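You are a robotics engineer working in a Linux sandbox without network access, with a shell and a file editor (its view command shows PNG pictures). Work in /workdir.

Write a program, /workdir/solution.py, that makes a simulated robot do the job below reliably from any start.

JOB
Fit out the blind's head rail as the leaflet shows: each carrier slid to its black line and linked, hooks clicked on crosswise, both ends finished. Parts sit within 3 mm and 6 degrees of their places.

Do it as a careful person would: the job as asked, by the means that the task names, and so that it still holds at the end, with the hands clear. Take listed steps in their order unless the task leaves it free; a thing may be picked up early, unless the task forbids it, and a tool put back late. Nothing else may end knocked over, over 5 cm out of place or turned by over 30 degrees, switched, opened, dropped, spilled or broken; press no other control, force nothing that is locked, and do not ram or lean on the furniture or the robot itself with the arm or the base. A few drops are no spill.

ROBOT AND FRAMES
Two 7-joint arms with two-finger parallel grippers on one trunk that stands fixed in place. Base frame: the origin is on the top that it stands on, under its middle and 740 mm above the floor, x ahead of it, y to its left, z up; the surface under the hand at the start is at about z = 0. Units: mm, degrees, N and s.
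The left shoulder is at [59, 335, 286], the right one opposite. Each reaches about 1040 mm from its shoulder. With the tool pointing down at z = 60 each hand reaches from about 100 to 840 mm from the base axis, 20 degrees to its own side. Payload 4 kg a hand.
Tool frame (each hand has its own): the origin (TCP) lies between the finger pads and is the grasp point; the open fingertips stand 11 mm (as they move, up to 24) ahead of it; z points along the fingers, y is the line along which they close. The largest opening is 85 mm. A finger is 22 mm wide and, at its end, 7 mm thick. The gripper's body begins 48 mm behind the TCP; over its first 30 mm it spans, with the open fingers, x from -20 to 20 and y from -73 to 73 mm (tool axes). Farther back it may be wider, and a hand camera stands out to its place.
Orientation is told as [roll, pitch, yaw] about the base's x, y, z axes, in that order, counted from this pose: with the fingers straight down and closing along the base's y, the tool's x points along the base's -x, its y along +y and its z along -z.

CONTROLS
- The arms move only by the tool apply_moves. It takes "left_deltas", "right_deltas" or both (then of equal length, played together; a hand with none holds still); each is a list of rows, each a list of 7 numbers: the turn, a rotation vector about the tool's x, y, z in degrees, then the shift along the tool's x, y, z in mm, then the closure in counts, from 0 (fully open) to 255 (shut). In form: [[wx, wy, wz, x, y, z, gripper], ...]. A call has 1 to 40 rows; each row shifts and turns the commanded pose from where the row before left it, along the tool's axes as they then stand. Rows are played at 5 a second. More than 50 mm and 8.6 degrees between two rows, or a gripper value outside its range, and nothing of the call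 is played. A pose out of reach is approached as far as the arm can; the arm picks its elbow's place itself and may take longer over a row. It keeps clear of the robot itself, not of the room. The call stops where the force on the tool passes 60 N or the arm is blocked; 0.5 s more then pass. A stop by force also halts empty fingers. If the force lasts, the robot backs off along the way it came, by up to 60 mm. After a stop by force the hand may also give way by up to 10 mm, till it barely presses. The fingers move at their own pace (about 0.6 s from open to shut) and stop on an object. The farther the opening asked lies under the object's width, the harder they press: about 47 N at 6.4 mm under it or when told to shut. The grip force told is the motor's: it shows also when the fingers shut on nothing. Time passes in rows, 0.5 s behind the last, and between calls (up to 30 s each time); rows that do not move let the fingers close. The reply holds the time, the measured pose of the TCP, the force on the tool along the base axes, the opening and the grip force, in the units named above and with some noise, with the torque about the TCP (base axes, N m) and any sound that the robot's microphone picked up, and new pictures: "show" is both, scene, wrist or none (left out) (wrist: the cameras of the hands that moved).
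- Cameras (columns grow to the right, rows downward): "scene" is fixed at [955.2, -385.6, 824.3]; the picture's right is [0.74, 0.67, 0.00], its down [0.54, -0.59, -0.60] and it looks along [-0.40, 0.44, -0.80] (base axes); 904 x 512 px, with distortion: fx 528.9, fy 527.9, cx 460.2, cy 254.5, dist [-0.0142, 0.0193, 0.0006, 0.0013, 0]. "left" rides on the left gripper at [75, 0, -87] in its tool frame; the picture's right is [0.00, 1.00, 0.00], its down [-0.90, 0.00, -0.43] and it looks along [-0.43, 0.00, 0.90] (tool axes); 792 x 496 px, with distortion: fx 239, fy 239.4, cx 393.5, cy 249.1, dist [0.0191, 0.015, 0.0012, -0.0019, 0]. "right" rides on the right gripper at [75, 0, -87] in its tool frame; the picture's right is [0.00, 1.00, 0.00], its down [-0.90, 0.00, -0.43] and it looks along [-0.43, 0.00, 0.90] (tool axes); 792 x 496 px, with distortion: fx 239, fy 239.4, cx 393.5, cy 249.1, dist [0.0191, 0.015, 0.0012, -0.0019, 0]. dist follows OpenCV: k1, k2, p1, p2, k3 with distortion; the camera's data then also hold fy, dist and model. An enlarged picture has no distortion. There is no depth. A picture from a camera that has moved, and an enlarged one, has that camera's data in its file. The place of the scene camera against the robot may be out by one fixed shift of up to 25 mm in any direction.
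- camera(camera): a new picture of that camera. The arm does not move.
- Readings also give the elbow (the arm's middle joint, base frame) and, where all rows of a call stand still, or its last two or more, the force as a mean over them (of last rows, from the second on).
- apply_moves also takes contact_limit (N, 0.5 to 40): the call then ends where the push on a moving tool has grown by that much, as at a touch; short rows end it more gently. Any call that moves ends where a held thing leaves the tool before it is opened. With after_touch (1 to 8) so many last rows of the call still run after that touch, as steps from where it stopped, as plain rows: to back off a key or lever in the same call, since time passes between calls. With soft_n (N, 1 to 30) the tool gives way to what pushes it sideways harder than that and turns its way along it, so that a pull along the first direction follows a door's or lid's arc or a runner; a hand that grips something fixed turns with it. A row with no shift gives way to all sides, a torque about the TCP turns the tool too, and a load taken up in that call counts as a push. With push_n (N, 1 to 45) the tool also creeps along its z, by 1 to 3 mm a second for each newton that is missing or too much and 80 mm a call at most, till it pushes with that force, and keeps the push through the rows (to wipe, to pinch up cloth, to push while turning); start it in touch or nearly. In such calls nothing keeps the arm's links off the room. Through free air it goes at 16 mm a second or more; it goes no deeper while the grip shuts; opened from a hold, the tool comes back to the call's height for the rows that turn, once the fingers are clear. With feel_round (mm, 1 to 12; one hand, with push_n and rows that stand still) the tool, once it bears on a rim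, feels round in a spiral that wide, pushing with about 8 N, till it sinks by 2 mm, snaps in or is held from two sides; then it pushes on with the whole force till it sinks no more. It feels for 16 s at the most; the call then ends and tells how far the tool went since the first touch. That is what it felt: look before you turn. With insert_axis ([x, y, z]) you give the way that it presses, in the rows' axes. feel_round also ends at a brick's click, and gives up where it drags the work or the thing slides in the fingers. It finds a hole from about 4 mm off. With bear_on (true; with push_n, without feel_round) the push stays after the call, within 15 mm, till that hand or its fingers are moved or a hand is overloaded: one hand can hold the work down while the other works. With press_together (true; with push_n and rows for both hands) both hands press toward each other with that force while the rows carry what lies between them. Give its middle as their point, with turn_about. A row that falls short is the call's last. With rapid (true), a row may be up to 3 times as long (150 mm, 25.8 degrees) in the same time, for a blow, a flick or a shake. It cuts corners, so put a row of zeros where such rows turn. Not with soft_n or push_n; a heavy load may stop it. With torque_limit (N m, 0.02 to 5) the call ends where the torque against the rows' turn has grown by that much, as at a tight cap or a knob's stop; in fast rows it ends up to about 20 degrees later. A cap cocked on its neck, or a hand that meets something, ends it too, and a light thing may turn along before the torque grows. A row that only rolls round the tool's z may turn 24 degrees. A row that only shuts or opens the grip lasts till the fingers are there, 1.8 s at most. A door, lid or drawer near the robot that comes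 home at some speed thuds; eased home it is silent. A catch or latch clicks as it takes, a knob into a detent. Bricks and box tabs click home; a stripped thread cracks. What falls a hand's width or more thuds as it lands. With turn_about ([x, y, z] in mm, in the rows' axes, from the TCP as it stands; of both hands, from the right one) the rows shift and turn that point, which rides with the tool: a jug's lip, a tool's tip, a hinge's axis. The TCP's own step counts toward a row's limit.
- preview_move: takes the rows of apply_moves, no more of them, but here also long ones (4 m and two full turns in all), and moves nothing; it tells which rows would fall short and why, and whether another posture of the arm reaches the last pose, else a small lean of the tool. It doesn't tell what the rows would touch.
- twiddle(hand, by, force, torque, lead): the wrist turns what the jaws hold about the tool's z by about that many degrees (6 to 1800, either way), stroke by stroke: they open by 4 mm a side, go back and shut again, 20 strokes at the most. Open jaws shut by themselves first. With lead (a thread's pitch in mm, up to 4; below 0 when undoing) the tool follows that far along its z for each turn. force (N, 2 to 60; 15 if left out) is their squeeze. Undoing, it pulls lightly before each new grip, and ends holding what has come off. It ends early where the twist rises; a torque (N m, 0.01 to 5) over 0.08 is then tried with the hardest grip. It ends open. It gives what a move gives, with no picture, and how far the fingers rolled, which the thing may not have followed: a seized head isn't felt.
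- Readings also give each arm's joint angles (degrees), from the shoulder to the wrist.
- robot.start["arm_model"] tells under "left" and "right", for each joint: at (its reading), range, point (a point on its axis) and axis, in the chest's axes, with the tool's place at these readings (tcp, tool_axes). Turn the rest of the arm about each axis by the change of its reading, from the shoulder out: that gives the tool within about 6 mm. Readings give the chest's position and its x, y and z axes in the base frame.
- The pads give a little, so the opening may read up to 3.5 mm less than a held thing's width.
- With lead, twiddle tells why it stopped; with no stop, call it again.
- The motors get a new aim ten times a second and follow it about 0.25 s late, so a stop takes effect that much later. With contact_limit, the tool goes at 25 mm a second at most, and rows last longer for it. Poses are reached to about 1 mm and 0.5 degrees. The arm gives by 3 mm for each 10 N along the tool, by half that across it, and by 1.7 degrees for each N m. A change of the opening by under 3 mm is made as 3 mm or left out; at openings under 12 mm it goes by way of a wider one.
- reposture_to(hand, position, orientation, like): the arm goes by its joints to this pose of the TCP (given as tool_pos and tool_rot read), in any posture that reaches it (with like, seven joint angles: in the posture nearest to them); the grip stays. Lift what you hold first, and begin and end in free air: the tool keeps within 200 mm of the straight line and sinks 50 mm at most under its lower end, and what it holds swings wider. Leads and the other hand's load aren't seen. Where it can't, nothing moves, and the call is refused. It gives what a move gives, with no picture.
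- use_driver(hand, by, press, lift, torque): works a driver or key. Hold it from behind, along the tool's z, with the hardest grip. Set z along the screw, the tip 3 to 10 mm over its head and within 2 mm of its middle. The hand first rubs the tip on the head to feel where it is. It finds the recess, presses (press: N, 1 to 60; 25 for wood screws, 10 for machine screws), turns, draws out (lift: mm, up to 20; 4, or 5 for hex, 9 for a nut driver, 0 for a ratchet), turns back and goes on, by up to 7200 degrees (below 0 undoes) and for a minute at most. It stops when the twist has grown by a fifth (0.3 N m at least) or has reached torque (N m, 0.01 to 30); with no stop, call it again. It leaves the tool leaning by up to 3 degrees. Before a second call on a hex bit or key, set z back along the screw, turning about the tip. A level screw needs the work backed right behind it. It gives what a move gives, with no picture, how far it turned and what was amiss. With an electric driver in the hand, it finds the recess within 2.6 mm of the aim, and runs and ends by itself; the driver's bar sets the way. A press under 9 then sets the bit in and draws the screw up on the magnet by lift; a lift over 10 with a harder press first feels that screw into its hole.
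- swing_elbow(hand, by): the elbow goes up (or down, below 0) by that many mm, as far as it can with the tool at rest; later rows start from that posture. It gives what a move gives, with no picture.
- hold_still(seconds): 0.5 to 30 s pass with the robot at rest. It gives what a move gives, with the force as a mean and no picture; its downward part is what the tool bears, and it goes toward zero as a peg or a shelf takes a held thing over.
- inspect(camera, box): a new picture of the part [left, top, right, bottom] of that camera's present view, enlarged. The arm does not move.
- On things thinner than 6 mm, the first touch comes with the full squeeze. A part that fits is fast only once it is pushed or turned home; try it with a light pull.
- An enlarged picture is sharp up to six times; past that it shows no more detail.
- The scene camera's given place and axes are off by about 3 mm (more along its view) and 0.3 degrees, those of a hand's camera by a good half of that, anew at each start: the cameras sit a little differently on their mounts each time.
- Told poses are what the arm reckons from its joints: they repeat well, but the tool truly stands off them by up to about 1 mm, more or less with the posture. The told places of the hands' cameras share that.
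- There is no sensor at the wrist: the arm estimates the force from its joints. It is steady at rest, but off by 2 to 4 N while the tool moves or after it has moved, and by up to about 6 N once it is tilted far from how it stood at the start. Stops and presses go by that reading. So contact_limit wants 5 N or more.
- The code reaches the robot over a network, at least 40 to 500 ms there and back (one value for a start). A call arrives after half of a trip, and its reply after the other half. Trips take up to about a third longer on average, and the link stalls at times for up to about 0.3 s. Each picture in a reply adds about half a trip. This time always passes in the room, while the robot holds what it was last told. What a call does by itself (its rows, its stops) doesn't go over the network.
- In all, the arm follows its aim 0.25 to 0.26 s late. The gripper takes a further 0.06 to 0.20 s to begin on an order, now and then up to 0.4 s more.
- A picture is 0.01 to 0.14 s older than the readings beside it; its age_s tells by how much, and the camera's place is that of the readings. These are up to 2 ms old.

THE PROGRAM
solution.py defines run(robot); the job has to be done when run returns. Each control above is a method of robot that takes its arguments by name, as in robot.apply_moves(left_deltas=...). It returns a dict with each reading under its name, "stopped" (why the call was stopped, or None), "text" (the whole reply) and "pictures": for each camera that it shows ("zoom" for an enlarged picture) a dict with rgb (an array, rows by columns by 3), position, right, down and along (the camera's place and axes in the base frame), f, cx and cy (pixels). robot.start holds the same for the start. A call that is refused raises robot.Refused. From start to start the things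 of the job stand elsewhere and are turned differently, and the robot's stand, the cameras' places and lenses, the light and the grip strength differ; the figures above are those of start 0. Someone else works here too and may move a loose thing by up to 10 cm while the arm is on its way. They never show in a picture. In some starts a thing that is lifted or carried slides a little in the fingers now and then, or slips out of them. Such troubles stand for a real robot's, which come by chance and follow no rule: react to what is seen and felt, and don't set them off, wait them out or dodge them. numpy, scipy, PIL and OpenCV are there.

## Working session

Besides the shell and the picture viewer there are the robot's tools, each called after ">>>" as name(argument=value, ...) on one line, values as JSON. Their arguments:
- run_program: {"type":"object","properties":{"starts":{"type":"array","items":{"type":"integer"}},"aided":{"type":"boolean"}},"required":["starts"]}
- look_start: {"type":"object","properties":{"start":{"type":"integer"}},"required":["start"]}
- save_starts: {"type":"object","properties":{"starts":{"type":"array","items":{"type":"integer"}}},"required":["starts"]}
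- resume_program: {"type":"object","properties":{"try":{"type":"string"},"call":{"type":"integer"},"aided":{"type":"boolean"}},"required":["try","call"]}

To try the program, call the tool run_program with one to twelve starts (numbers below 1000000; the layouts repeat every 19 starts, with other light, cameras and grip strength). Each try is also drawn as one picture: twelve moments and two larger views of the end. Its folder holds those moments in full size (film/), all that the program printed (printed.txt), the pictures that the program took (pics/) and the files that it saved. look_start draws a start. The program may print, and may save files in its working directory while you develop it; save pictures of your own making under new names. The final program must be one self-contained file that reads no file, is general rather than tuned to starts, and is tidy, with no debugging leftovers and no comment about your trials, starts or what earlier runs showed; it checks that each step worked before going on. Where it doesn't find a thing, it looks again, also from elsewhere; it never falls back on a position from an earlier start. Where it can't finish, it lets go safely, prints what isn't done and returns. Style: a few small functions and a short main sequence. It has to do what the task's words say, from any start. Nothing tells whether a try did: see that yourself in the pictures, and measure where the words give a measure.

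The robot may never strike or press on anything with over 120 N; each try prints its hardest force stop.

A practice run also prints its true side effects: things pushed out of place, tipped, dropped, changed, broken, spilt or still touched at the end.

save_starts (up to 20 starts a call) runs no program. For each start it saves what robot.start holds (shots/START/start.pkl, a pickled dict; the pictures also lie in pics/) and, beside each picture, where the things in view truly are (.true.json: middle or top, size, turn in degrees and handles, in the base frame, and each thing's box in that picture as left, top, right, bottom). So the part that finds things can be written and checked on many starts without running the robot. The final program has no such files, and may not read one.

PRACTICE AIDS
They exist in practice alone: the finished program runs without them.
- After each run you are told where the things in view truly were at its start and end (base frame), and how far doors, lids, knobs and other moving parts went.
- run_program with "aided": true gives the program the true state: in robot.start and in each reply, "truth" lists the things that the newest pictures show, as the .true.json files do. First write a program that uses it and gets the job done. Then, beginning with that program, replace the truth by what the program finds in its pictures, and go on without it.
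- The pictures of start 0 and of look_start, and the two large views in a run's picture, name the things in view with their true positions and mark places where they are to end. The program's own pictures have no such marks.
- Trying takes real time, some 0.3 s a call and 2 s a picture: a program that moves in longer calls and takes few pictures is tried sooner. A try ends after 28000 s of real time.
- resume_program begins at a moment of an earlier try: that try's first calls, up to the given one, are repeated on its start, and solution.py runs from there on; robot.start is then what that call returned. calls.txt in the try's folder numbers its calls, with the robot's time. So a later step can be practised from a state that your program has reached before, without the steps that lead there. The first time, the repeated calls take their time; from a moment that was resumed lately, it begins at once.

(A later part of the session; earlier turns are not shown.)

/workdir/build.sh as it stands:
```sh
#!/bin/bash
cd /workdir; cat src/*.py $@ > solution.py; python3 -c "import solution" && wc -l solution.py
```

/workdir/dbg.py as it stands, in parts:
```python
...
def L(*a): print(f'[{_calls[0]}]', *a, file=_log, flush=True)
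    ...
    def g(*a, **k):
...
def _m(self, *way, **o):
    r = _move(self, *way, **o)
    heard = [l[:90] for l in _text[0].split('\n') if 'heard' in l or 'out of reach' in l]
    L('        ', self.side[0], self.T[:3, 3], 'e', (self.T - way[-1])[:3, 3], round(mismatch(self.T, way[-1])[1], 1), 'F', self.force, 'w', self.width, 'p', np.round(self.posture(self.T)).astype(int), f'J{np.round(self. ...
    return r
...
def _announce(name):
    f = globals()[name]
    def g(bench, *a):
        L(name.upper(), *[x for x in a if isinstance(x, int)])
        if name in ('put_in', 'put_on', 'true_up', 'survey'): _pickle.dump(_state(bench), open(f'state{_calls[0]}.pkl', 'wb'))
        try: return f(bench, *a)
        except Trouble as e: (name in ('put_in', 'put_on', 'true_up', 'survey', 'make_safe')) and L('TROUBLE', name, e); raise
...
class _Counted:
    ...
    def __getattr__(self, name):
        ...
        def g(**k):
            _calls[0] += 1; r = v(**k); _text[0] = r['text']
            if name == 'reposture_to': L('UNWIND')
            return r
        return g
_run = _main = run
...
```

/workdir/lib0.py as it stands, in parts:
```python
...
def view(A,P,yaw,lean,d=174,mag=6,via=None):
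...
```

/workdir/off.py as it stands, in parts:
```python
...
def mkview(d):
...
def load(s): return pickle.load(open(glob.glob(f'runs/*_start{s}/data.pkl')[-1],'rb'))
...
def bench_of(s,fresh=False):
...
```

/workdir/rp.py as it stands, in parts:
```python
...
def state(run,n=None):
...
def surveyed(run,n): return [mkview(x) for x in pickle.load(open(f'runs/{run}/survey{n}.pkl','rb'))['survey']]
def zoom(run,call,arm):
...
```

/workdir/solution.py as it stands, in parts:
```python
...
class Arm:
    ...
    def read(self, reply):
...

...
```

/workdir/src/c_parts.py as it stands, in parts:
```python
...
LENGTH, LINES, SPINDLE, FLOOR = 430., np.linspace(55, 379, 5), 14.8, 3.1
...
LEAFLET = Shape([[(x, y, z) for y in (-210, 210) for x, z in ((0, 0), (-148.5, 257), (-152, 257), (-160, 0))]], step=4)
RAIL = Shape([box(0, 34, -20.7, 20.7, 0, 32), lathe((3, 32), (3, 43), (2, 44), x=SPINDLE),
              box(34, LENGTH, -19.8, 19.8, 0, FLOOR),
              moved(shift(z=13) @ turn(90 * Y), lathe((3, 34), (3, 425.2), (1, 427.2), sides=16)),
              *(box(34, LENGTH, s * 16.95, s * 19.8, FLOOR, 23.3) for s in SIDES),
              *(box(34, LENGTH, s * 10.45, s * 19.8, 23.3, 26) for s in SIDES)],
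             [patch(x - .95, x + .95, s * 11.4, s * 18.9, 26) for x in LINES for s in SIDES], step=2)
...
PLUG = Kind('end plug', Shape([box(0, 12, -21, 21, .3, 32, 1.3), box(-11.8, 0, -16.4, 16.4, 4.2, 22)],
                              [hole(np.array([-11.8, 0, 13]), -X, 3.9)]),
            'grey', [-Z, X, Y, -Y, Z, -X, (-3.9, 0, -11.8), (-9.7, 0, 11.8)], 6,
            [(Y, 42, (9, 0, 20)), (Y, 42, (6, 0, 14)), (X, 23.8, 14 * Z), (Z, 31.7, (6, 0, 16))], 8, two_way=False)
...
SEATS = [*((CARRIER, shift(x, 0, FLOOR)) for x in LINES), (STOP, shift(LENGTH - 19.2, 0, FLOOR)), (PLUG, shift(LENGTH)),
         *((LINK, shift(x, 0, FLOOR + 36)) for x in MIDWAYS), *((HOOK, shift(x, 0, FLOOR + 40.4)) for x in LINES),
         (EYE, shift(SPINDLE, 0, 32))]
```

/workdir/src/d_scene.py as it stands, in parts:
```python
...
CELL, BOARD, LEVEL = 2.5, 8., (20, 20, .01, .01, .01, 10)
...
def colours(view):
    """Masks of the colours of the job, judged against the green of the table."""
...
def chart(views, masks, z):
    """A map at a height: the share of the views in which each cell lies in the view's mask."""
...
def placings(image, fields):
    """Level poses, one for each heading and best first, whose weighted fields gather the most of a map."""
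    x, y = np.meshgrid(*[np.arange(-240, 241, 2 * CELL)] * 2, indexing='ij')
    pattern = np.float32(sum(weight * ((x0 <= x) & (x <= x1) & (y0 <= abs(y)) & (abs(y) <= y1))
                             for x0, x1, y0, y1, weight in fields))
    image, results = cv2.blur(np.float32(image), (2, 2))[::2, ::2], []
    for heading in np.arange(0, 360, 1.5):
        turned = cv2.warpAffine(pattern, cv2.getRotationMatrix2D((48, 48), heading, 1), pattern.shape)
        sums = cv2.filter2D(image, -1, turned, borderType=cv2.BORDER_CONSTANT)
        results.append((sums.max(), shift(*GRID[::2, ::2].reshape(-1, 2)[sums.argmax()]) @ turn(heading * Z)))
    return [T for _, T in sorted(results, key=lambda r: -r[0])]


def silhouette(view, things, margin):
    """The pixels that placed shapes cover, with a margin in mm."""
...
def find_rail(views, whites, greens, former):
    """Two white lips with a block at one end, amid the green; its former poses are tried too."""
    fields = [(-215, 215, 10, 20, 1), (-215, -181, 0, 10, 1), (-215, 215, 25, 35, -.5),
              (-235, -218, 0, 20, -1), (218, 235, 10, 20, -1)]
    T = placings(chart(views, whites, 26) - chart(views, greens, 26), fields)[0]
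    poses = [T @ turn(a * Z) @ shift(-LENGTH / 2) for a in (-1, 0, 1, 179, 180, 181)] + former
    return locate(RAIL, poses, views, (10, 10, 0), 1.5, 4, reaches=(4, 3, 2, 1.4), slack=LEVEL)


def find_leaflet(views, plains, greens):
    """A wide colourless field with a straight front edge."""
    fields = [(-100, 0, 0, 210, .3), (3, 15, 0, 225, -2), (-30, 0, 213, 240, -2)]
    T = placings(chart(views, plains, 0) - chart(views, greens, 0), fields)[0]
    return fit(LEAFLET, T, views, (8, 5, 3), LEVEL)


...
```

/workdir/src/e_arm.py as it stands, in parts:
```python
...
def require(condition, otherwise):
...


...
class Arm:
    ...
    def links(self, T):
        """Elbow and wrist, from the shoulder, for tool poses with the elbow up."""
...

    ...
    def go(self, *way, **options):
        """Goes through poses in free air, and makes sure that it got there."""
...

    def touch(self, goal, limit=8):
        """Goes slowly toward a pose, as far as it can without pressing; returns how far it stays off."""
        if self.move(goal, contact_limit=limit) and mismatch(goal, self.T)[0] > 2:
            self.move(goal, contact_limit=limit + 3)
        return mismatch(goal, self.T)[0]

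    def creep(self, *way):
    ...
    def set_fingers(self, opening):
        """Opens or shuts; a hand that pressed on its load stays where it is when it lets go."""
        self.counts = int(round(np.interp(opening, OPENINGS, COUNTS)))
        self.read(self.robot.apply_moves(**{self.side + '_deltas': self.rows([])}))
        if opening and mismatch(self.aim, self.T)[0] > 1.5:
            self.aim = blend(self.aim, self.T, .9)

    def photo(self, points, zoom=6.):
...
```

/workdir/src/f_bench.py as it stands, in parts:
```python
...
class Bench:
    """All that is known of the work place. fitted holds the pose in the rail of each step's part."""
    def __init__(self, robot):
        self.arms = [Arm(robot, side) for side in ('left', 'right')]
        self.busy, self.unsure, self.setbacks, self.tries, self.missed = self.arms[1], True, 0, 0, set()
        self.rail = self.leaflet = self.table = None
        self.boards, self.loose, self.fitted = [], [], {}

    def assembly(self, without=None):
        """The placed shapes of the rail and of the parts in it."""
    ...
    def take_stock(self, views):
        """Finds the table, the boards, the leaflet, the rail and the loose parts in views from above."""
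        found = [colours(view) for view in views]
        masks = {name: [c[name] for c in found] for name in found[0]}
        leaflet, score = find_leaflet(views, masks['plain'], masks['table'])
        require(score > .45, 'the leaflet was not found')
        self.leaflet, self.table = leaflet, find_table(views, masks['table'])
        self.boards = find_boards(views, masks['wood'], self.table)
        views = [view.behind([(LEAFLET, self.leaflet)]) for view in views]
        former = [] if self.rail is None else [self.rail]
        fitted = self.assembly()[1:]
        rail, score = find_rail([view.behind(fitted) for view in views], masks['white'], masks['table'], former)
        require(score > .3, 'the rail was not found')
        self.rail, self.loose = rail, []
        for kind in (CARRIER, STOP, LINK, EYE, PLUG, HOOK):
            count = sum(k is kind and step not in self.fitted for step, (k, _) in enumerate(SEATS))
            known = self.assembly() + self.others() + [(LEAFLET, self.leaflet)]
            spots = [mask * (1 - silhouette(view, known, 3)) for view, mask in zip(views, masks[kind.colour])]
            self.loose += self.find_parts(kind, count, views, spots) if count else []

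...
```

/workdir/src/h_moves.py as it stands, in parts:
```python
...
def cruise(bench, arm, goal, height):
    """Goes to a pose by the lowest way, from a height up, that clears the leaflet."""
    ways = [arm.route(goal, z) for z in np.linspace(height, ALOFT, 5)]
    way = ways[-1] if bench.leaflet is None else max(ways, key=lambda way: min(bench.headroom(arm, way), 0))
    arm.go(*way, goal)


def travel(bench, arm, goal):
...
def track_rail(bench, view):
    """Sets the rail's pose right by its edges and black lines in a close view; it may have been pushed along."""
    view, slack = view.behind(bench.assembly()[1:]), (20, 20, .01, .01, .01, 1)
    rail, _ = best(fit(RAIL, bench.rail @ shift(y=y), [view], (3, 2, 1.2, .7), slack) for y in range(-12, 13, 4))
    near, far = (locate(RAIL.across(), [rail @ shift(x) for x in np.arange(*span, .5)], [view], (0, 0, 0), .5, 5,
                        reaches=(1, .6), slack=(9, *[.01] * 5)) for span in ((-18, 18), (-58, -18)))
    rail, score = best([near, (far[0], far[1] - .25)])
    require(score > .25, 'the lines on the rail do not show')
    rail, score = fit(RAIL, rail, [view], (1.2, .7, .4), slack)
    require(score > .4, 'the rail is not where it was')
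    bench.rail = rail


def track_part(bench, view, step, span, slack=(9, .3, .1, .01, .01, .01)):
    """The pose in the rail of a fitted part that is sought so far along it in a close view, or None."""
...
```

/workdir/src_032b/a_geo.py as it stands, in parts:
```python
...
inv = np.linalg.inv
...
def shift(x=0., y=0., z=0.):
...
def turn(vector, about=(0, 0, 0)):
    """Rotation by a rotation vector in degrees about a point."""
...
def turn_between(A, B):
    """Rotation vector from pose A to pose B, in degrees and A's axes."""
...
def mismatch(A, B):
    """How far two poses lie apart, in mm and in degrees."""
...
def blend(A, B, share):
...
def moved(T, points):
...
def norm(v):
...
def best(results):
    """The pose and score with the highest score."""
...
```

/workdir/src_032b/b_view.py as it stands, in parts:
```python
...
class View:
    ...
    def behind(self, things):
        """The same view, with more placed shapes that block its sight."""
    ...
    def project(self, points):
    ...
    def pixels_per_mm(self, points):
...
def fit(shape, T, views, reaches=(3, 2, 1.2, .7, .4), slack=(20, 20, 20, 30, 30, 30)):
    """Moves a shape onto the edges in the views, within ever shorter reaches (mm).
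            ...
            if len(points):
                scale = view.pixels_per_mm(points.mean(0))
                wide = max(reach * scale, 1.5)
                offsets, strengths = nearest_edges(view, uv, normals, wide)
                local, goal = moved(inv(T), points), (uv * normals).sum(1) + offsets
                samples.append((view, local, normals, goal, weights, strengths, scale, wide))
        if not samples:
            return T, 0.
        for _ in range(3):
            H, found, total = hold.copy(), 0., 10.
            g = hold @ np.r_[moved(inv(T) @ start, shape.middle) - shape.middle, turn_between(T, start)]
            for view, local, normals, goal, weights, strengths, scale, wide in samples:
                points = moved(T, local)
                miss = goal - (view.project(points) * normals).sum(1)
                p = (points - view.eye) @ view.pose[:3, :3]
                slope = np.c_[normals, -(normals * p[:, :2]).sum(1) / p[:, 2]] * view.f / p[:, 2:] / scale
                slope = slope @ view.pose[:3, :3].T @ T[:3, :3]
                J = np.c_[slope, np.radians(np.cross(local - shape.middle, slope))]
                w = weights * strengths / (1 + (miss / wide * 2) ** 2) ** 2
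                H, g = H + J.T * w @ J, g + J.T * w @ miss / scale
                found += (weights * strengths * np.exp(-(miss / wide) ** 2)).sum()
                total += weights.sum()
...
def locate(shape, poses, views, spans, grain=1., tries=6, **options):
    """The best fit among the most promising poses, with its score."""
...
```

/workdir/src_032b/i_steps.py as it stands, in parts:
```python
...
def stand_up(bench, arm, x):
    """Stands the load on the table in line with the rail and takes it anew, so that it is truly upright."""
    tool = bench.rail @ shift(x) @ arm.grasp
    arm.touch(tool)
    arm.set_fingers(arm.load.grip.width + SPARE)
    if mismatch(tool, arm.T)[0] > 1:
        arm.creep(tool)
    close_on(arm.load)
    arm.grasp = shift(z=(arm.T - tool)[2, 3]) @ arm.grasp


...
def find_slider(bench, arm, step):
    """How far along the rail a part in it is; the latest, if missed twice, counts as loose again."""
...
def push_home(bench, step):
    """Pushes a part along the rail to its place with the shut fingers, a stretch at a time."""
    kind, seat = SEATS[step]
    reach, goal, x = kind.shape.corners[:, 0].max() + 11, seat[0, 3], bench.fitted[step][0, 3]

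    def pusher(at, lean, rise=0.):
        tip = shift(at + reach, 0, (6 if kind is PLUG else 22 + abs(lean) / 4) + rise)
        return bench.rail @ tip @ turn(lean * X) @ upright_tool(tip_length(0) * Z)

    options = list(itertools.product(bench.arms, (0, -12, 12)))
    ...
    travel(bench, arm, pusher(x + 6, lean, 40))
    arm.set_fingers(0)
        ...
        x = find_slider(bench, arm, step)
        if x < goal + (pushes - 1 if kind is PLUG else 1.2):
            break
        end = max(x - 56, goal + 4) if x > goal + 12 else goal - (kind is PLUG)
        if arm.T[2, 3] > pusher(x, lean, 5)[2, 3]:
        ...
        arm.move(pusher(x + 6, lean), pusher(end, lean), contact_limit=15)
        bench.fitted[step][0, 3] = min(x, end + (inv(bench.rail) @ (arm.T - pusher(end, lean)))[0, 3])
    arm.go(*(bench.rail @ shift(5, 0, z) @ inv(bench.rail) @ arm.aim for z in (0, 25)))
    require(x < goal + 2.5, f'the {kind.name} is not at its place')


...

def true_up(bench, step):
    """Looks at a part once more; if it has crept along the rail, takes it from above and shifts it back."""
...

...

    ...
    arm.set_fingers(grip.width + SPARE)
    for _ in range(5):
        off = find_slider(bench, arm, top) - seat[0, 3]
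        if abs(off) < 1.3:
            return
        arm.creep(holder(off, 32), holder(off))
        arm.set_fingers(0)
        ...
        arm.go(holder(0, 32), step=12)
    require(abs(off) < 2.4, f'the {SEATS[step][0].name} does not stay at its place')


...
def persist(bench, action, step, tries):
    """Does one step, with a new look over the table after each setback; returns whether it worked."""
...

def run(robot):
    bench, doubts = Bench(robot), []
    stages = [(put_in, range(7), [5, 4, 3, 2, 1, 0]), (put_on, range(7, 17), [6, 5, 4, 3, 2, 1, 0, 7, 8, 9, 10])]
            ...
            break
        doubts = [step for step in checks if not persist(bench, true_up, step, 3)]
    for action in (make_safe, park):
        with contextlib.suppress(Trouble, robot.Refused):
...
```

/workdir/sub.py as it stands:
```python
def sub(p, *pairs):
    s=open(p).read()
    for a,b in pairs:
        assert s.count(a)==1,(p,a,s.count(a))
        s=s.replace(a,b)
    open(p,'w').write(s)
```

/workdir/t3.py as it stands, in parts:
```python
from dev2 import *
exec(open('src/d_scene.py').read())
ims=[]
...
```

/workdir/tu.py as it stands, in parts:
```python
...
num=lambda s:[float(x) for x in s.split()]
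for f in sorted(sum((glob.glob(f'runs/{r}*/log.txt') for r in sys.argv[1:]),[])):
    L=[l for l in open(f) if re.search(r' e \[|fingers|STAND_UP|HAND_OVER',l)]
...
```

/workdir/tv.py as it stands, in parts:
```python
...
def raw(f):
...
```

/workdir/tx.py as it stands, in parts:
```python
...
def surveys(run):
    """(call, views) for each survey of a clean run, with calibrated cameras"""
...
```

```bash
cd /workdir; cat > tf.py <<'E'
from tv import *
for run in sorted(sum((glob.glob(f'runs/{r}*') for r in sys.argv[1:]),[])):
    if not os.path.exists(f'{run}/pics/000_scene.json'): continue
    s=int(run.split('start')[1]); b=bench_of(57+s%19); v=raw(f'{run}/pics/000_scene.json')
    fs=sorted(glob.glob(f'{run}/film/*.png')); B=cv2.imread(fs[-1],0); k=B.shape[1]/v.rgb.shape[1]
    quad=moved(b.leaflet,[(-20,-190,35),(-20,190,35),(-135,190,234),(-135,-190,234)]); m=cv2.fillConvexPoly(np.zeros_like(B),np.int32(v.project(quad)*k),255)
    p=cv2.goodFeaturesToTrack(B,150,.03,4,mask=m); res=[]
    for f in fs[:3]:
        A=cv2.imread(f,0); q,ok,err=cv2.calcOpticalFlowPyrLK(B,A,p,None,winSize=(21,21),maxLevel=3); r,ok2,_=cv2.calcOpticalFlowPyrLK(A,B,q,None,winSize=(21,21),maxLevel=3)
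        good=(ok[:,0]>0)&(err[:,0]<14)&(norm((r-p)[:,0])<.7); res.append((good.sum(),np.median(norm((q-p)[good,0])) if good.any() else 99))
    n,d=max(res); d=d/k/v.pixels_per_mm(quad.mean(0))
    print(run[5:].replace('_start',':'),*([round(d,1),f'n{n}'] if d>.6 or n<30 else []),end='; ')
E
python3 tf.py 02 03
```

```text
020:67 0.0 n23; 020:68; 020:69 0.2 n24; 020:70 0.0 n13; 020:71; 020:72; 020:73 0.1 n27; 020:74; 020:75 231.6 n0; 021:76; 021:78; 022:81; 022:95; 022:96; 022:97; 025:114 6.5 n34; 025:115 0.8 n73; 025:116; 025:119; 025:125; 025:126; 026:116; 027:134; 027:136; 027:138; 027:140; 027:149 1.2 n103; 027:150; 029:155; 029:156; 029:157; 029:158; 029:159 28.2 n75; 029:160; 029:161; 029:162; 032:163; 032:164; 032:165; 032:166; 032:167; 032:170; 032:171; 032:173; 033:172; 033:174; 033:175; 033:176; 033:177; 033:178 16.7 n73; 033:179; 033:180; 033:181 21.6 n80; 033:187 1.0 n84; 
```

```bash
cd /workdir; cat > ty.py <<'E'
from rp import *
run='029_start159'; P={int(l.split()[0]):l.split()[1] for l in open(f'runs/{run}/poses.txt')}
b=state(run,30); T0=b.leaflet; print(T0[:2,3])
for f in sorted(glob.glob(f'runs/{run}/state*.pkl'),key=lambda f:int(f.split('state')[-1][:-4]))[1:]:
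    d=pickle.load(open(f,'rb'))
    if d['leaflet'] is not None and norm((d['leaflet']-T0)[:2,3])>2: print(f,d['leaflet'][:2,3]); break
E
python3 ty.py; grep -n "TROUBLE\|UNWIND\|SURVEY\|PUT_ON\|TRUE_UP 6" runs/029_start159/log.txt | cut -d: -f2- | tr '\n' ';' | cut -c1-900; echo; grep " J\[" runs/029_start159/log.txt | cut -c1-170 | head -40; ls runs/029_start159/film
```

```text
[353.72 137.72]
runs/029_start159/state52.pkl [355.2  135.71]
[0] SURVEY;[13] UNWIND;[26] UNWIND;[31] TROUBLE put_in the carrier is not where it was;[31] SURVEY;[41] UNWIND;[52] UNWIND;[355] PUT_ON 7;[379] PUT_ON 8;[390] TROUBLE put_on the link did not come between the fingers;[390] SURVEY;[400] UNWIND;[411] UNWIND;[411] PUT_ON 8;[431] PUT_ON 9;[465] PUT_ON 10;[499] PUT_ON 11;[544] PUT_ON 12;[606] PUT_ON 13;[657] PUT_ON 14;[708] PUT_ON 15;[775] PUT_ON 16;

[339]          l [260.1 -34.2 112.6] e [ 0.2 -0.2  0.6] 0.2 F [-2.3  2.  -2.4] w 27.9 p [443  43  72] J[ 22  46 -62 107  48  58  28] 
[677]          l [434.4 -97.4 112.5] e [ 0.3 -0.1  0.5] 0.2 F [-0.4  0.3 -0.2] w 21.2 p [545  74 143] J[-11  79 -64  84  -2  46 100] 
[678]          l [435.2 -96.4  44.3] e [1.1 0.9 1. ] 0.4 F [-0.3 -0.1 -1.1] w 21.2 p [554  72 149] J[-10  86 -61  82   1  44 104] 
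[679]          l [ 420.4 -120.8   30. ] e [-0.5  0.  -0.1] 0.2 F [ 0.3  0.7 -2.2] w 21.2 p [553  70 150] J[ -7  88 -61  83   1  41 104] 
[744]          l [418.1 -98.6 112.9] e [0.3 0.3 0.9] 0.3 F [ 0.8  0.6 -1. ] w 21.2 p [554  76 140] J[ -8  77 -60  82  -5  51 101] 
[785]          l [589.4  80.5 144.1] e [-0.6  0.3  0.1] 0.5 F [ 0.1  1.3 -1.2] w 4.0 p [534  80 148] J[-38  84 -67  86 -11  42 107] 
[786]          l [590.   80.5  66.9] e [ 0.   0.3 -0.7] 0.4 F [-2.2 -0.7 -1. ] w 4.0 p [548  78 154] J[-36  92 -64  83  -8  42 112] 
[787]          l [590.3  80.1  46.4] e [ 0.3 -0.1  1.2] 0.3 F [0.  0.6 0.6] w 4.0 p [557  79 155] J[-36  94 -64  81  -7  43 113] 
[789]          l [590.3 109.   52.9] e [ 0.2 -0.2 -0.4] 0.3 F [-0.5 -0.8 -1.2] w 12.7 p [559  80 154] J[-39  93 -63  81  -6  46 113] 
00_0s.png
01_68s.png
02_106s.png
03_197s.png
04_276s.png
05_431s.png
06_593s.png
07_859s.png
08_1006s.png
09_1243s.png
10_1454s.png
11_1771s.png
```

```bash
cd /workdir; grep -l swing_elbow runs/*/solution.py | cut -d/ -f2 | tr '\n' ' '; f=$(grep -l swing_elbow runs/*/solution.py | tail -1); [ -n "$f" ] && grep -n -B8 -A5 swing_elbow $f; grep -n "\.elbow" src/*.py; python3 - <<'E'
import pickle,glob,re,numpy as np
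m=pickle.load(open('shots/178/start.pkl','rb'))['arm_model']['left']; print(m['range']); print(np.round(m['point']))
for f in sorted(glob.glob('runs/029*/log.txt')+glob.glob('runs/032*/log.txt')):
    J=[list(map(int,x.split())) for x in re.findall(r' J\[(.*?)\]',open(f).read())]
    print(f[5:17],len(J),max([j[1] for j in J],default=0),sum(j[1]>70 for j in J),end=' | ')
E
```

```text
024_start81 1392-    _main(robot)
1393-def extra(b):
1394-    arm=b.arms[0]; r=arm.robot
1395-    def show(t): print(t,arm.T[:3,3],np.round(arm.joints).astype(int),'drop %.0f'%(arm.links(arm.T)[0][2]+arm.shoulder[2]-arm.elbow[2]),'twist %.0f'%arm.posture(arm.T)[2], arm.text.split('\n')[0], [l for l in arm.text.split('\n') if ':' not in l[:22]][:1])
1396-    def go(t,at,yaw):
1397-        g=upright_tool(at,yaw); arm.move(*arm.route(g,112),g); show(t)
1398-    def rep():
1399-        arm.read(r.reposture_to(hand='left',position=[590,220,335],orientation=[0,0,180],like=[10,30,0,60,0,90,0])); arm.aim=upright_tool([590,220,335],180); show('reposture')
1400:    def sw(): arm.read(r.swing_elbow(hand='left',by=200)); show('swing')
1401-    show('start'); rep()
1402-    go('near',[305,220,335],180); rep()
1403-    go('park',[330,610,230],225)
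1404-    go('cross',[370,-190,112],90); sw()
1405-    go('a',[580,160,112],250); sw()
src/e_arm.py:48:        self.force, self.elbow = np.array(reply[self.side + '_contact_force']), reply[self.side + '_elbow']
[[-175.0, 175.0], [-126.0, 126.0], [-175.0, 175.0], [2.0, 145.0], [-175.0, 175.0], [-117.0, 117.0], [-175.0, 175.0]]
[[  60.  330. -128.]
 [  58.  335.    0.]
 [ 173.  377.  172.]
 [ 287.  408.  346.]
 [ 451.  285.  304.]
 [ 535.  225.  282.]
 [ 535.  225.  114.]]
029_start155 1 81 1 | 029_start156 5 35 0 | 029_start157 0 0 0 | 029_start158 3 61 0 | 029_start159 9 94 8 | 029_start160 4 49 0 | 029_start161 1 34 0 | 029_start162 5 52 0 | 032_start163 7 91 5 | 032_start164 1 36 0 | 032_start165 7 56 0 | 032_start166 1 78 1 | 032_start167 0 0 0 | 032_start170 11 96 9 | 032_start171 3 90 3 | 032_start173 2 90 2 | 
```

```bash
cd /workdir; cut -c1-150 runs/024_start81/printed.txt | head -40; grep -h " J\[" runs/032*/log.txt | awk '{print}' | grep -E "J\[ *-?[0-9]+ +(7|8|9)[0-9] " | cut -c1-165 | sed 's/  */ /g; s/ e \[[^]]*\] [0-9.]* F \[[^]]*\]//'
```

```text
start [229.6 600.  299.7] [ 44 -13  90 107  14  74 -14] drop 9 twist 1  ['']
reposture [589.8 220.2 335.4] [16 32  9 57 -5 91 -8] drop 1 twist -12 clock: 203.0 []
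near [305.1 220.1 334.5] [ 27  -6   2 107   0  79 -24] drop -0 twist -25 clock: 205.5 ["left joints allow a turn about the tool's z of: [200.0, -150.0
reposture [589.9 220.5 334.5] [15 32  7 57 -4 91 -9] drop 1 twist -12 clock: 208.6 []
park [330.4 609.8 230. ] [-26  16  27 104  -8  62  10] drop 3 twist 1 clock: 212.4 ["left joints allow a turn about the tool's z of: [180.0, -250.0]"]
cross [ 421.6 -135.5  119.3] [ 47  48 -11  69  10  64  22] drop 1 twist 28 clock: 217.9 ['left hand out of reach, approached as far as the arm can: ro
swing [ 422.  -135.1  119.4] [ 46  48 -11  69  10  64  22] drop 1 twist 28 clock: 218.9 ['left hand out of reach, approached as far as the arm can: ro
a [580.3 176.8 111.8] [ 31  44  27  83 -22  59 -71] drop 11 twist -88 clock: 224.0 ["left joints allow a turn about the tool's z of: [300.0, -130.0]"]
swing [580.4 176.8 111.8] [ 28  43  21  83 -18  58 -74] drop 6 twist -88 clock: 225.2 ['left hand out of reach, approached as far as the arm can: row 
b [ 435.5 -144.2  141.5] [ 44  49 -16  63  14  69  24] drop 4 twist 32 clock: 230.3 ['left hand out of reach, approached as far as the arm can: row 22
swing [ 435.5 -144.2  141.5] [ 44  49 -16  63  14  69  24] drop 3 twist 32 clock: 231.3 ['left hand out of reach, approached as far as the arm can: ro
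c [575.3 165.7 111. ] [ -1  47 -34  81  28  60 111] drop 23 twist 131 clock: 234.2 ["left joints allow a turn about the tool's z of: [80.0, -350.0]"]
swing [575.1 165.6 111.2] [  6  44 -19  82  16  57 119] drop 8 twist 131 clock: 235.7 ['left hand out of reach, approached as far as the arm can: row 
d [423.6 240.6 111.9] [ 48  31  47 118 -32  45 -71] drop 22 twist -105 clock: 242.8 ["left joints allow a turn about the tool's z of: [350.0, -140.0]"
swing [423.8 240.7 112.1] [ 35  26  29 117 -19  40 -84] drop 7 twist -105 clock: 244.3 ['left hand out of reach, approached as far as the arm can: row
park [328.3 610.  230.4] [-24  16  29 104  -9  62  10] drop 4 twist 1 clock: 247.6 ["left joints allow a turn about the tool's z of: [180.0, -250.0]"]
swing [328.7 609.7 230.5] [-24  16  29 104  -9  62  10] drop 4 twist 1 clock: 248.6 ['left hand out of reach, approached as far as the arm can: row 1'
[ 125.  -612.5] [665.  587.5]
[766] l [ 592. -169.5 112.9] w 21.1 p [575 55 134] J[ -6 81 -65 77 1 21 84] 
[767] l [ 591.1 -170.9 42.7] w 21.1 p [584 55 141] J[ -5 89 -65 75 4 20 88] 
[768] l [ 591.1 -197.5 29.5] w 21.1 p [598 54 139] J[ -2 91 -66 71 4 20 88] 
[841] l [597.4 279.2 53.1] w 24.4 p [376 38 16] J[ 67 71 70 122 57 -25 53] 
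[842] l [615.8 288.2 32.8] w 24.4 p [391 38 16] J[ 64 74 68 119 55 -27 54] 
[613] r [ 591.8 -229. 112.4] w 21.6 p [ 564 81 -143] J[-46 78 -60 79 -4 58 106] 
[517] r [521.2 140.9 143.5] w 12.5 p [ 647 81 -122] J[ -1 86 -80 57 22 65 82] 
[518] r [521.5 140. 56.8] w 12.5 p [ 651 77 -128] J[ -1 93 -78 56 23 62 88] 
[519] r [521.3 140.4 35.9] w 12.5 p [ 654 77 -129] J[ 0 95 -78 55 25 62 89] 
[521] r [534.9 117.1 49.9] w 22.1 p [ 657 79 -128] J[ -2 94 -78 54 24 66 90] 
[522] r [533.5 117.4 335.1] w 22.1 p [ 681 95 -103] J[ 0 71 -84 45 15 81 74] 
[655] r [520.9 141. 144.5] w 13.7 p [ 654 89 -128] J[ -1 86 -64 55 -10 67 104] 
[656] r [520.4 141.2 56.2] w 13.7 p [ 668 88 -133] J[ 0 94 -62 50 -8 67 110] 
[657] r [520.9 141.1 36.3] w 13.7 p [ 671 87 -134] J[ 1 96 -62 49 -8 67 111] 
[659] r [535.3 115.3 42.1] w 23.3 p [ 677 90 -133] J[ -1 96 -62 47 -8 71 112] 
[765] l [ 591.7 -169.9 112.4] w 21.2 p [580 56 133] J[ -5 80 -64 76 -3 22 87] 
[766] l [ 591.1 -169.8 42.5] w 21.2 p [588 56 140] J[ -5 88 -64 74 0 21 91] 
[767] l [ 591. -197.1 29.5] w 21.2 p [602 55 138] J[ -1 90 -64 70 0 20 91] 
[488] l [ 484.4 -371.1 35.2] w 20.8 p [600 39 148] J[ 21 88 -61 71 -12 -2 93] 
[489] l [ 486.8 -397.8 22.7] w 20.8 p [623 37 144] J[ 25 90 -60 64 -11 0 92] 
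```

```bash
cd /workdir; python3 - <<'E'
from sub import sub
sub('src/e_arm.py',
 ('''        """Opens or shuts; a hand that pressed on its load stays where it is when it lets go."""
''',''),
 ('''        if opening and mismatch(self.aim, self.T)[0] > 1.5:
            self.aim = blend(self.aim, self.T, .9)
''',''),
 ('''    def touch(self, goal, limit=8):''','''    def lift_elbow(self):
        """Swings the elbow back up if it has sunk, for the arm's room is reckoned with it up."""
        sag = self.shoulder[2] + self.links(self.T)[0][2] - self.elbow[2]
        if sag > 90:
            self.read(self.robot.swing_elbow(hand=self.side, by=min(float(sag), 200)))
            self.go(self.aim)

    def touch(self, goal, limit=8):'''))
sub('src/h_moves.py',
 ('''    arm.go(*way, goal)
''','''    arm.go(*way, goal)
    arm.lift_elbow()
'''),
 ("require(score > .25, 'the lines on the rail do not show')","require(score > .4, 'the lines on the rail do not show')"),
 ("rail, score = best([near, (far[0], far[1] - .25)])","rail, score = far if far[1] > near[1] + .25 else near"))
sub('src/d_scene.py',
 ('''    """Level poses, one for each heading and best first, whose weighted fields gather the most of a map."""''',
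  '''    """A few clearly different level poses whose weighted fields gather the most of a map."""'''),
 ('''    return [T for _, T in sorted(results, key=lambda r: -r[0])]


def silhouette''','''    poses = [T for _, T in sorted(results, key=lambda r: -r[0])]
    return [T for i, T in enumerate(poses[:80]) if all(any(mismatch(T, U) > (30, 5)) for U in poses[:i])][:5]


def silhouette'''),
 ('''    T = placings(chart(views, whites, 26) - chart(views, greens, 26), fields)[0]
    poses = [T @ turn(a * Z) @ shift(-LENGTH / 2) for a in (-1, 0, 1, 179, 180, 181)] + former
    return locate(RAIL, poses, views, (10, 10, 0), 1.5, 4, reaches=(4, 3, 2, 1.4), slack=LEVEL)
''','''    guesses = [[T @ turn(a * Z) @ shift(-LENGTH / 2) for a in (-1, 0, 1, 179, 180, 181)]
               for T in placings(chart(views, whites, 26) - chart(views, greens, 26), fields)[:2]]
    return best(locate(RAIL, poses, views, (24, 24, 0), 1.5, 4, reaches=(4, 3, 2, 1.4), slack=LEVEL)
                for poses in guesses + [[T] for T in former])
'''),
 ('''def find_leaflet(views, plains, greens):
    """A wide colourless field with a straight front edge."""''','''def find_leaflet(views, plains, greens, former):
    """A wide colourless field with a straight front edge; its former poses are tried too."""'''),
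 ('''    T = placings(chart(views, plains, 0) - chart(views, greens, 0), fields)[0]
    return fit(LEAFLET, T, views, (8, 5, 3), LEVEL)
''','''    poses = placings(chart(views, plains, 0) - chart(views, greens, 0), fields)
    return best(fit(LEAFLET, T, views, (12, 8, 5, 3), LEVEL) for T in poses + former)
'''))
sub('src/f_bench.py',
 ('''        leaflet, score = find_leaflet(views, masks['plain'], masks['table'])
''','''        former = [[] if T is None else [T] for T in (self.leaflet, self.rail)]
        leaflet, score = find_leaflet(views, masks['plain'], masks['table'], former[0])
'''),
 ('''        former = [] if self.rail is None else [self.rail]
        fitted = self.assembly()[1:]
        rail, score = find_rail([view.behind(fitted) for view in views], masks['white'], masks['table'], former)
''','''        whites = [mask * (1 - silhouette(view, [(LEAFLET, leaflet)], 3)) for view, mask in zip(views, masks['white'])]
        rail, score = find_rail([view.behind(self.assembly()[1:]) for view in views], whites, masks['table'], former[1])
'''))
E
cat > t10.py <<'E'
from tx import *
def cases(part):
    if part==0:
        for run,(x,y,a) in (('033_start181',(420,19,86)),('033_start178',(319,27,-133.3)),('033_start172',(420,29,90)),('033_start176',(369,-23,90)),('033_start187',(417,-137,89))):
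            for call,b,views in surveys(run):
                if call<800: continue
                b.rail=shift(x,y)@turn(a*Z)@shift(-215); b.fitted={i:T for i,(k,T) in enumerate(SEATS)}; yield f'{run[9:]}@{call}',b,views
        for s in range(57,76): yield str(s),bench_of(s),[mkview(x) for x in load(s)['survey']]
    else:
        for f in sorted(glob.glob('runs/029*/survey*.pkl')+glob.glob('runs/032*/survey*.pkl')):
            run=f.split('/')[1]; n=int(f.split('survey')[1][:-4])
            if n<40: continue
            yield f'{run[9:]}@{n}',state(run,n),surveyed(run,n)
for name,b,views in cases(int(sys.argv[1])):
    t0=time.time(); found=[colours(v) for v in views]; G=[c['table'] for c in found]; leaf,s0=find_leaflet(views,[c['plain'] for c in found],G,[])
    views=[v.behind([(LEAFLET,leaf)]) for v in views]; W=[c['white']*(1-silhouette(v,[(LEAFLET,leaf)],3)) for v,c in zip(views,found)]
    R0=b.rail; vs=[v.behind(b.assembly()[1:]) for v in views]; d=lambda T:np.r_[(inv(R0)@T@shift(215))[:2,3]-(215,0),turn_between(R0,T)[2]].round(0)
    T,s=find_rail(vs,W,G,[]); V,u=find_rail(vs,W,G,[R0@shift(15,5)])
    bad=s0<.6 or abs(d(T)).max()>4 or abs(d(V)).max()>4 or u<.5
    print(name,*(['leaf',round(s0,2),'fresh',d(T),round(s,2),'both',d(V),round(u,2),'\n'] if bad else [f'{s0:.2f}/{s:.2f};']),end=' ',flush=True)
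E
./build.sh; (python3 t10.py 0 > o0.txt 2>&1 &  python3 t10.py 1 > o1.txt 2>&1; wait); cat o0.txt; echo; cat o1.txt
```

```text
1390 solution.py
Still running in the background as job /tmp/bash_jobs.1000/d291f53e3f5a (pid 11761).
```

```bash
cd /workdir; python3 - <<'E'
from sub import sub
sub('src/i_steps.py',
 ('''    if mismatch(tool, arm.T)[0] > 1:
        arm.creep(tool)
''','''    if mismatch(tool, arm.T)[0] > 1:
        arm.creep(shift(z=3) @ tool, tool)
'''),
 ('''        if x < goal + (pushes - 1 if kind is PLUG else 1.2):
            break
''','''        if (pushes and x < goal + .6 + pushes / 2) if kind is PLUG else x < goal + 1.2:
            break
'''),
 ('''        bench.fitted[step][0, 3] = min(x, end + (inv(bench.rail) @ (arm.T - pusher(end, lean)))[0, 3])
''','''        x = bench.fitted[step][0, 3] = min(x, end + (inv(bench.rail) @ (arm.T - pusher(end, lean)))[0, 3])
        if kind is PLUG:  # from low down, a hook would hide the last black line
            arm.go(pusher(x + 6, lean), pusher(x + 6, lean, 40))
'''),
 ('''def true_up(bench, step):''','''def true_up(bench, step, tolerance):'''),
 ('''    for _ in range(5):
        off = find_slider(bench, arm, top) - seat[0, 3]
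        if abs(off) < 1.3:
            return
''','''    for _ in range(3):
        off = find_slider(bench, arm, top) - seat[0, 3]
        if abs(off) < tolerance:
            return
        bench.shifted.add(step)
'''),
 ('''    require(abs(off) < 2.4, f'the {SEATS[step][0].name} does not stay at its place')
''',''),
 ('''def run(robot):
''','''def check_over(bench, steps):
    """Checks fitted parts, pass after pass till none had to be shifted; returns those that stay in doubt."""
    for tolerance in (1.3, 1.6, 1.9, 2.1, 2.3):
        bench.shifted = set()
        doubts = {step for step in steps if not persist(bench, functools.partial(true_up, tolerance=tolerance), step, 3)}
        if not bench.shifted:
            break
    return doubts | bench.shifted


def run(robot):
'''),
 ('''        doubts = [step for step in checks if not persist(bench, true_up, step, 3)]
''','''        doubts = check_over(bench, checks)
'''),
 ("bench, doubts = Bench(robot), []","bench, doubts = Bench(robot), set()"))
sub('src/f_bench.py',
 ('''        self.busy, self.unsure, self.setbacks, self.tries, self.missed = self.arms[1], True, 0, 0, set()
''','''        self.busy, self.unsure, self.setbacks, self.tries = self.arms[1], True, 0, 0
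'''),
 ('''        self.boards, self.loose, self.fitted = [], [], {}
''','''        self.boards, self.loose, self.fitted, self.missed, self.shifted = [], [], {}, set(), set()
'''))
sub('dbg.py',("    def g(bench, *a):\n","    def g(bench, *a, **k):\n"),("try: return f(bench, *a)","try: return f(bench, *a, **k)"),
 ("            if name == 'reposture_to': L('UNWIND')\n","            if name == 'reposture_to': L('UNWIND')\n            if name == 'swing_elbow': L('SWING', k, r[k['hand'] + '_elbow'], r[k['hand'] + '_joint angles'], r['stopped'])\n"),
 ("f'J{np.round(self.joints).astype(int)}' if abs(self.joints[2]) > 60 else ''","f'J{np.round(self.joints).astype(int)} elbow {self.elbow}' if abs(self.joints[2]) > 60 or self.elbow[2] < 430 else ''"))
E
cat o0.txt; echo; cat o1.txt
```

```text
181@916 0.89/0.71; 181@942 0.87/0.69; 181@968 0.88/0.71; 181@994 0.84/0.63; 181@1020 0.85/0.63; 181@1045 0.87/0.74; 178@854 0.74/0.61; 178@913 0.72/0.64; 178@935 0.74/0.62; 178@957 0.75/0.62; 178@979 0.76/0.62; 178@1001 0.76/0.61; 172@943 0.90/0.69; 176@857 0.89/0.53; 187@894 0.88/0.56; 57 0.89/0.72; 58 0.87/0.62; 59 0.89/0.71; 60 0.90/0.63; 61 0.93/0.75; 62 0.92/0.80; 63 0.94/0.64; 64 0.85/0.65; 65 0.92/0.70; 66 0.93/0.70; 67 0.92/0.68; 68 0.91/0.73; 69 0.94/0.71; 70 0.86/0.70; 71 0.93/0.58; 72 0.93/0.77; 73 0.91/0.58; 74 0.90/0.75; 75 0.96/0.75; 
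155@124 0.74/0.70; 155@769 0.84/0.72; 155@791 0.85/0.79; 155@813 0.79/0.80; 155@835 0.72/0.65; 155@857 0.71/0.76; 156@109 0.89/0.61; 157@1008 0.93/0.85; 157@106 0.90/0.68; 157@1132 0.91/0.85; 157@380 0.91/0.72; 157@689 0.85/0.75; 157@947 0.93/0.83; 158@1020 0.91/0.67; 158@1042 0.92/0.68; 158@1064 0.89/0.62; 158@329 0.87/0.58; 158@617 0.93/0.70; 158@811 0.90/0.73; 158@973 0.89/0.63; 159@411 0.80/0.71; 159@52 0.86/0.73; 160@59 0.89/0.79; 160@693 0.85/0.72; 161@217 0.92/0.74; 162@59 0.83/0.60; 162@914 0.91/0.66; 163@257 0.88/0.78; 163@833 0.87/0.72; 163@866 0.86/0.71; 164@189 0.92/0.69; 164@672 0.95/0.82; 164@733 0.94/0.83; 164@780 0.92/0.81; 165@61 0.77/0.68; 166@681 0.86/0.65; 166@770 0.90/0.71; 170@588 0.87/0.65; 171@506 0.85/0.64; 171@539 0.85/0.57; 171@572 0.84/0.59; 171@686 0.87/0.58; 171@862 0.85/0.59; 173@225 0.88/0.73; 
```

```bash
cd /workdir; cat > tp.py <<'E'
from rp import *
import re
_loc=locate; S=[]
def locate(shape,*a,**k):
    r=_loc(shape,*a,**k)
    if shape.corners is RAIL.corners: S.append(round(r[1],2))
    return r
track_rail.__globals__['locate']=locate
for run in sorted(glob.glob('runs/032*')):
    run=run[5:]; P={int(l.split()[0]):l.split()[1] for l in open(f'runs/{run}/poses.txt')}; mode=None; out=[]
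    for l in open(f'runs/{run}/log.txt'):
        if 'PUSH_HOME 6' in l: mode=1
        m=re.match(r'\[(\d+)\]\s+lines ',l)
        if m and mode:
            mode=0; call=int(m.group(1)); b=state(run,call)
            if 6 not in b.fitted: continue
            v=zoom(run,call,b.arms[P[call]=='right']); S.clear()
            try: track_rail(b,v); T=track_part(b,v,6,8); out.append((S[:2],None if T is None else round(T[0,3]-430,1)))
            except Trouble as e: out.append((S[:2],e))
    print(run,out)
E
python3 tp.py | sed 's/np.float64//g'; awk 'length>120{print FILENAME": "FNR": "length}' src/*.py; ./build.sh dbg.py; rm -f log.txt
```

```text
032_start163 [([(0.74), (0.46)], (0.1))]
032_start164 [([(0.6), (0.47)], (-0.2))]
032_start165 [([(0.78), (0.51)], (-0.0))]
032_start166 [([(0.73), (0.38)], (-0.3))]
032_start167 [([(0.51), (0.37)], (-0.6))]
032_start170 [([(0.52), (0.37)], (-0.3))]
032_start171 [([(0.5), (0.45)], (0.2)), ([(0.52), (0.46)], (0.0))]
032_start173 [([(0.53), (0.41)], (-0.6))]
src/i_steps.py: 308: 121
1499 solution.py
```

```bash
cd /workdir; python3 - <<'E'
from sub import sub
sub('src/i_steps.py',('''        bench.shifted = set()
        doubts = {step for step in steps if not persist(bench, functools.partial(true_up, tolerance=tolerance), step, 3)}
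''','''        check, bench.shifted = functools.partial(true_up, tolerance=tolerance), set()
        doubts = {step for step in steps if not persist(bench, check, step, 3)}
'''))
E
./build.sh dbg.py; rm -f log.txt; cat > ev.py <<'E'
"""python3 ev.py  < lines 'start: rail x y a; c x y ...' : offsets along the rail"""
import sys,re,numpy as np
for l in sys.stdin:
    if not l.strip(): continue
    name,*parts=l.strip().split(';'); x,y,a=map(float,parts[0].split()); u=np.array([np.cos(np.radians(a)),np.sin(np.radians(a))]); out=[]
    for p,goals in zip(parts[1:],([55,136,217,298,379],[410.8],[430],[95.5,176.5,257.5,338.5])):
        s=np.sort((np.array(p.split(),float).reshape(-1,2)-(x,y))@u+215); out.append((s-goals).round(1).tolist())
    print(name,out,'WORST',max(abs(v) for o in out for v in o))
E
```

```text
1499 solution.py
```

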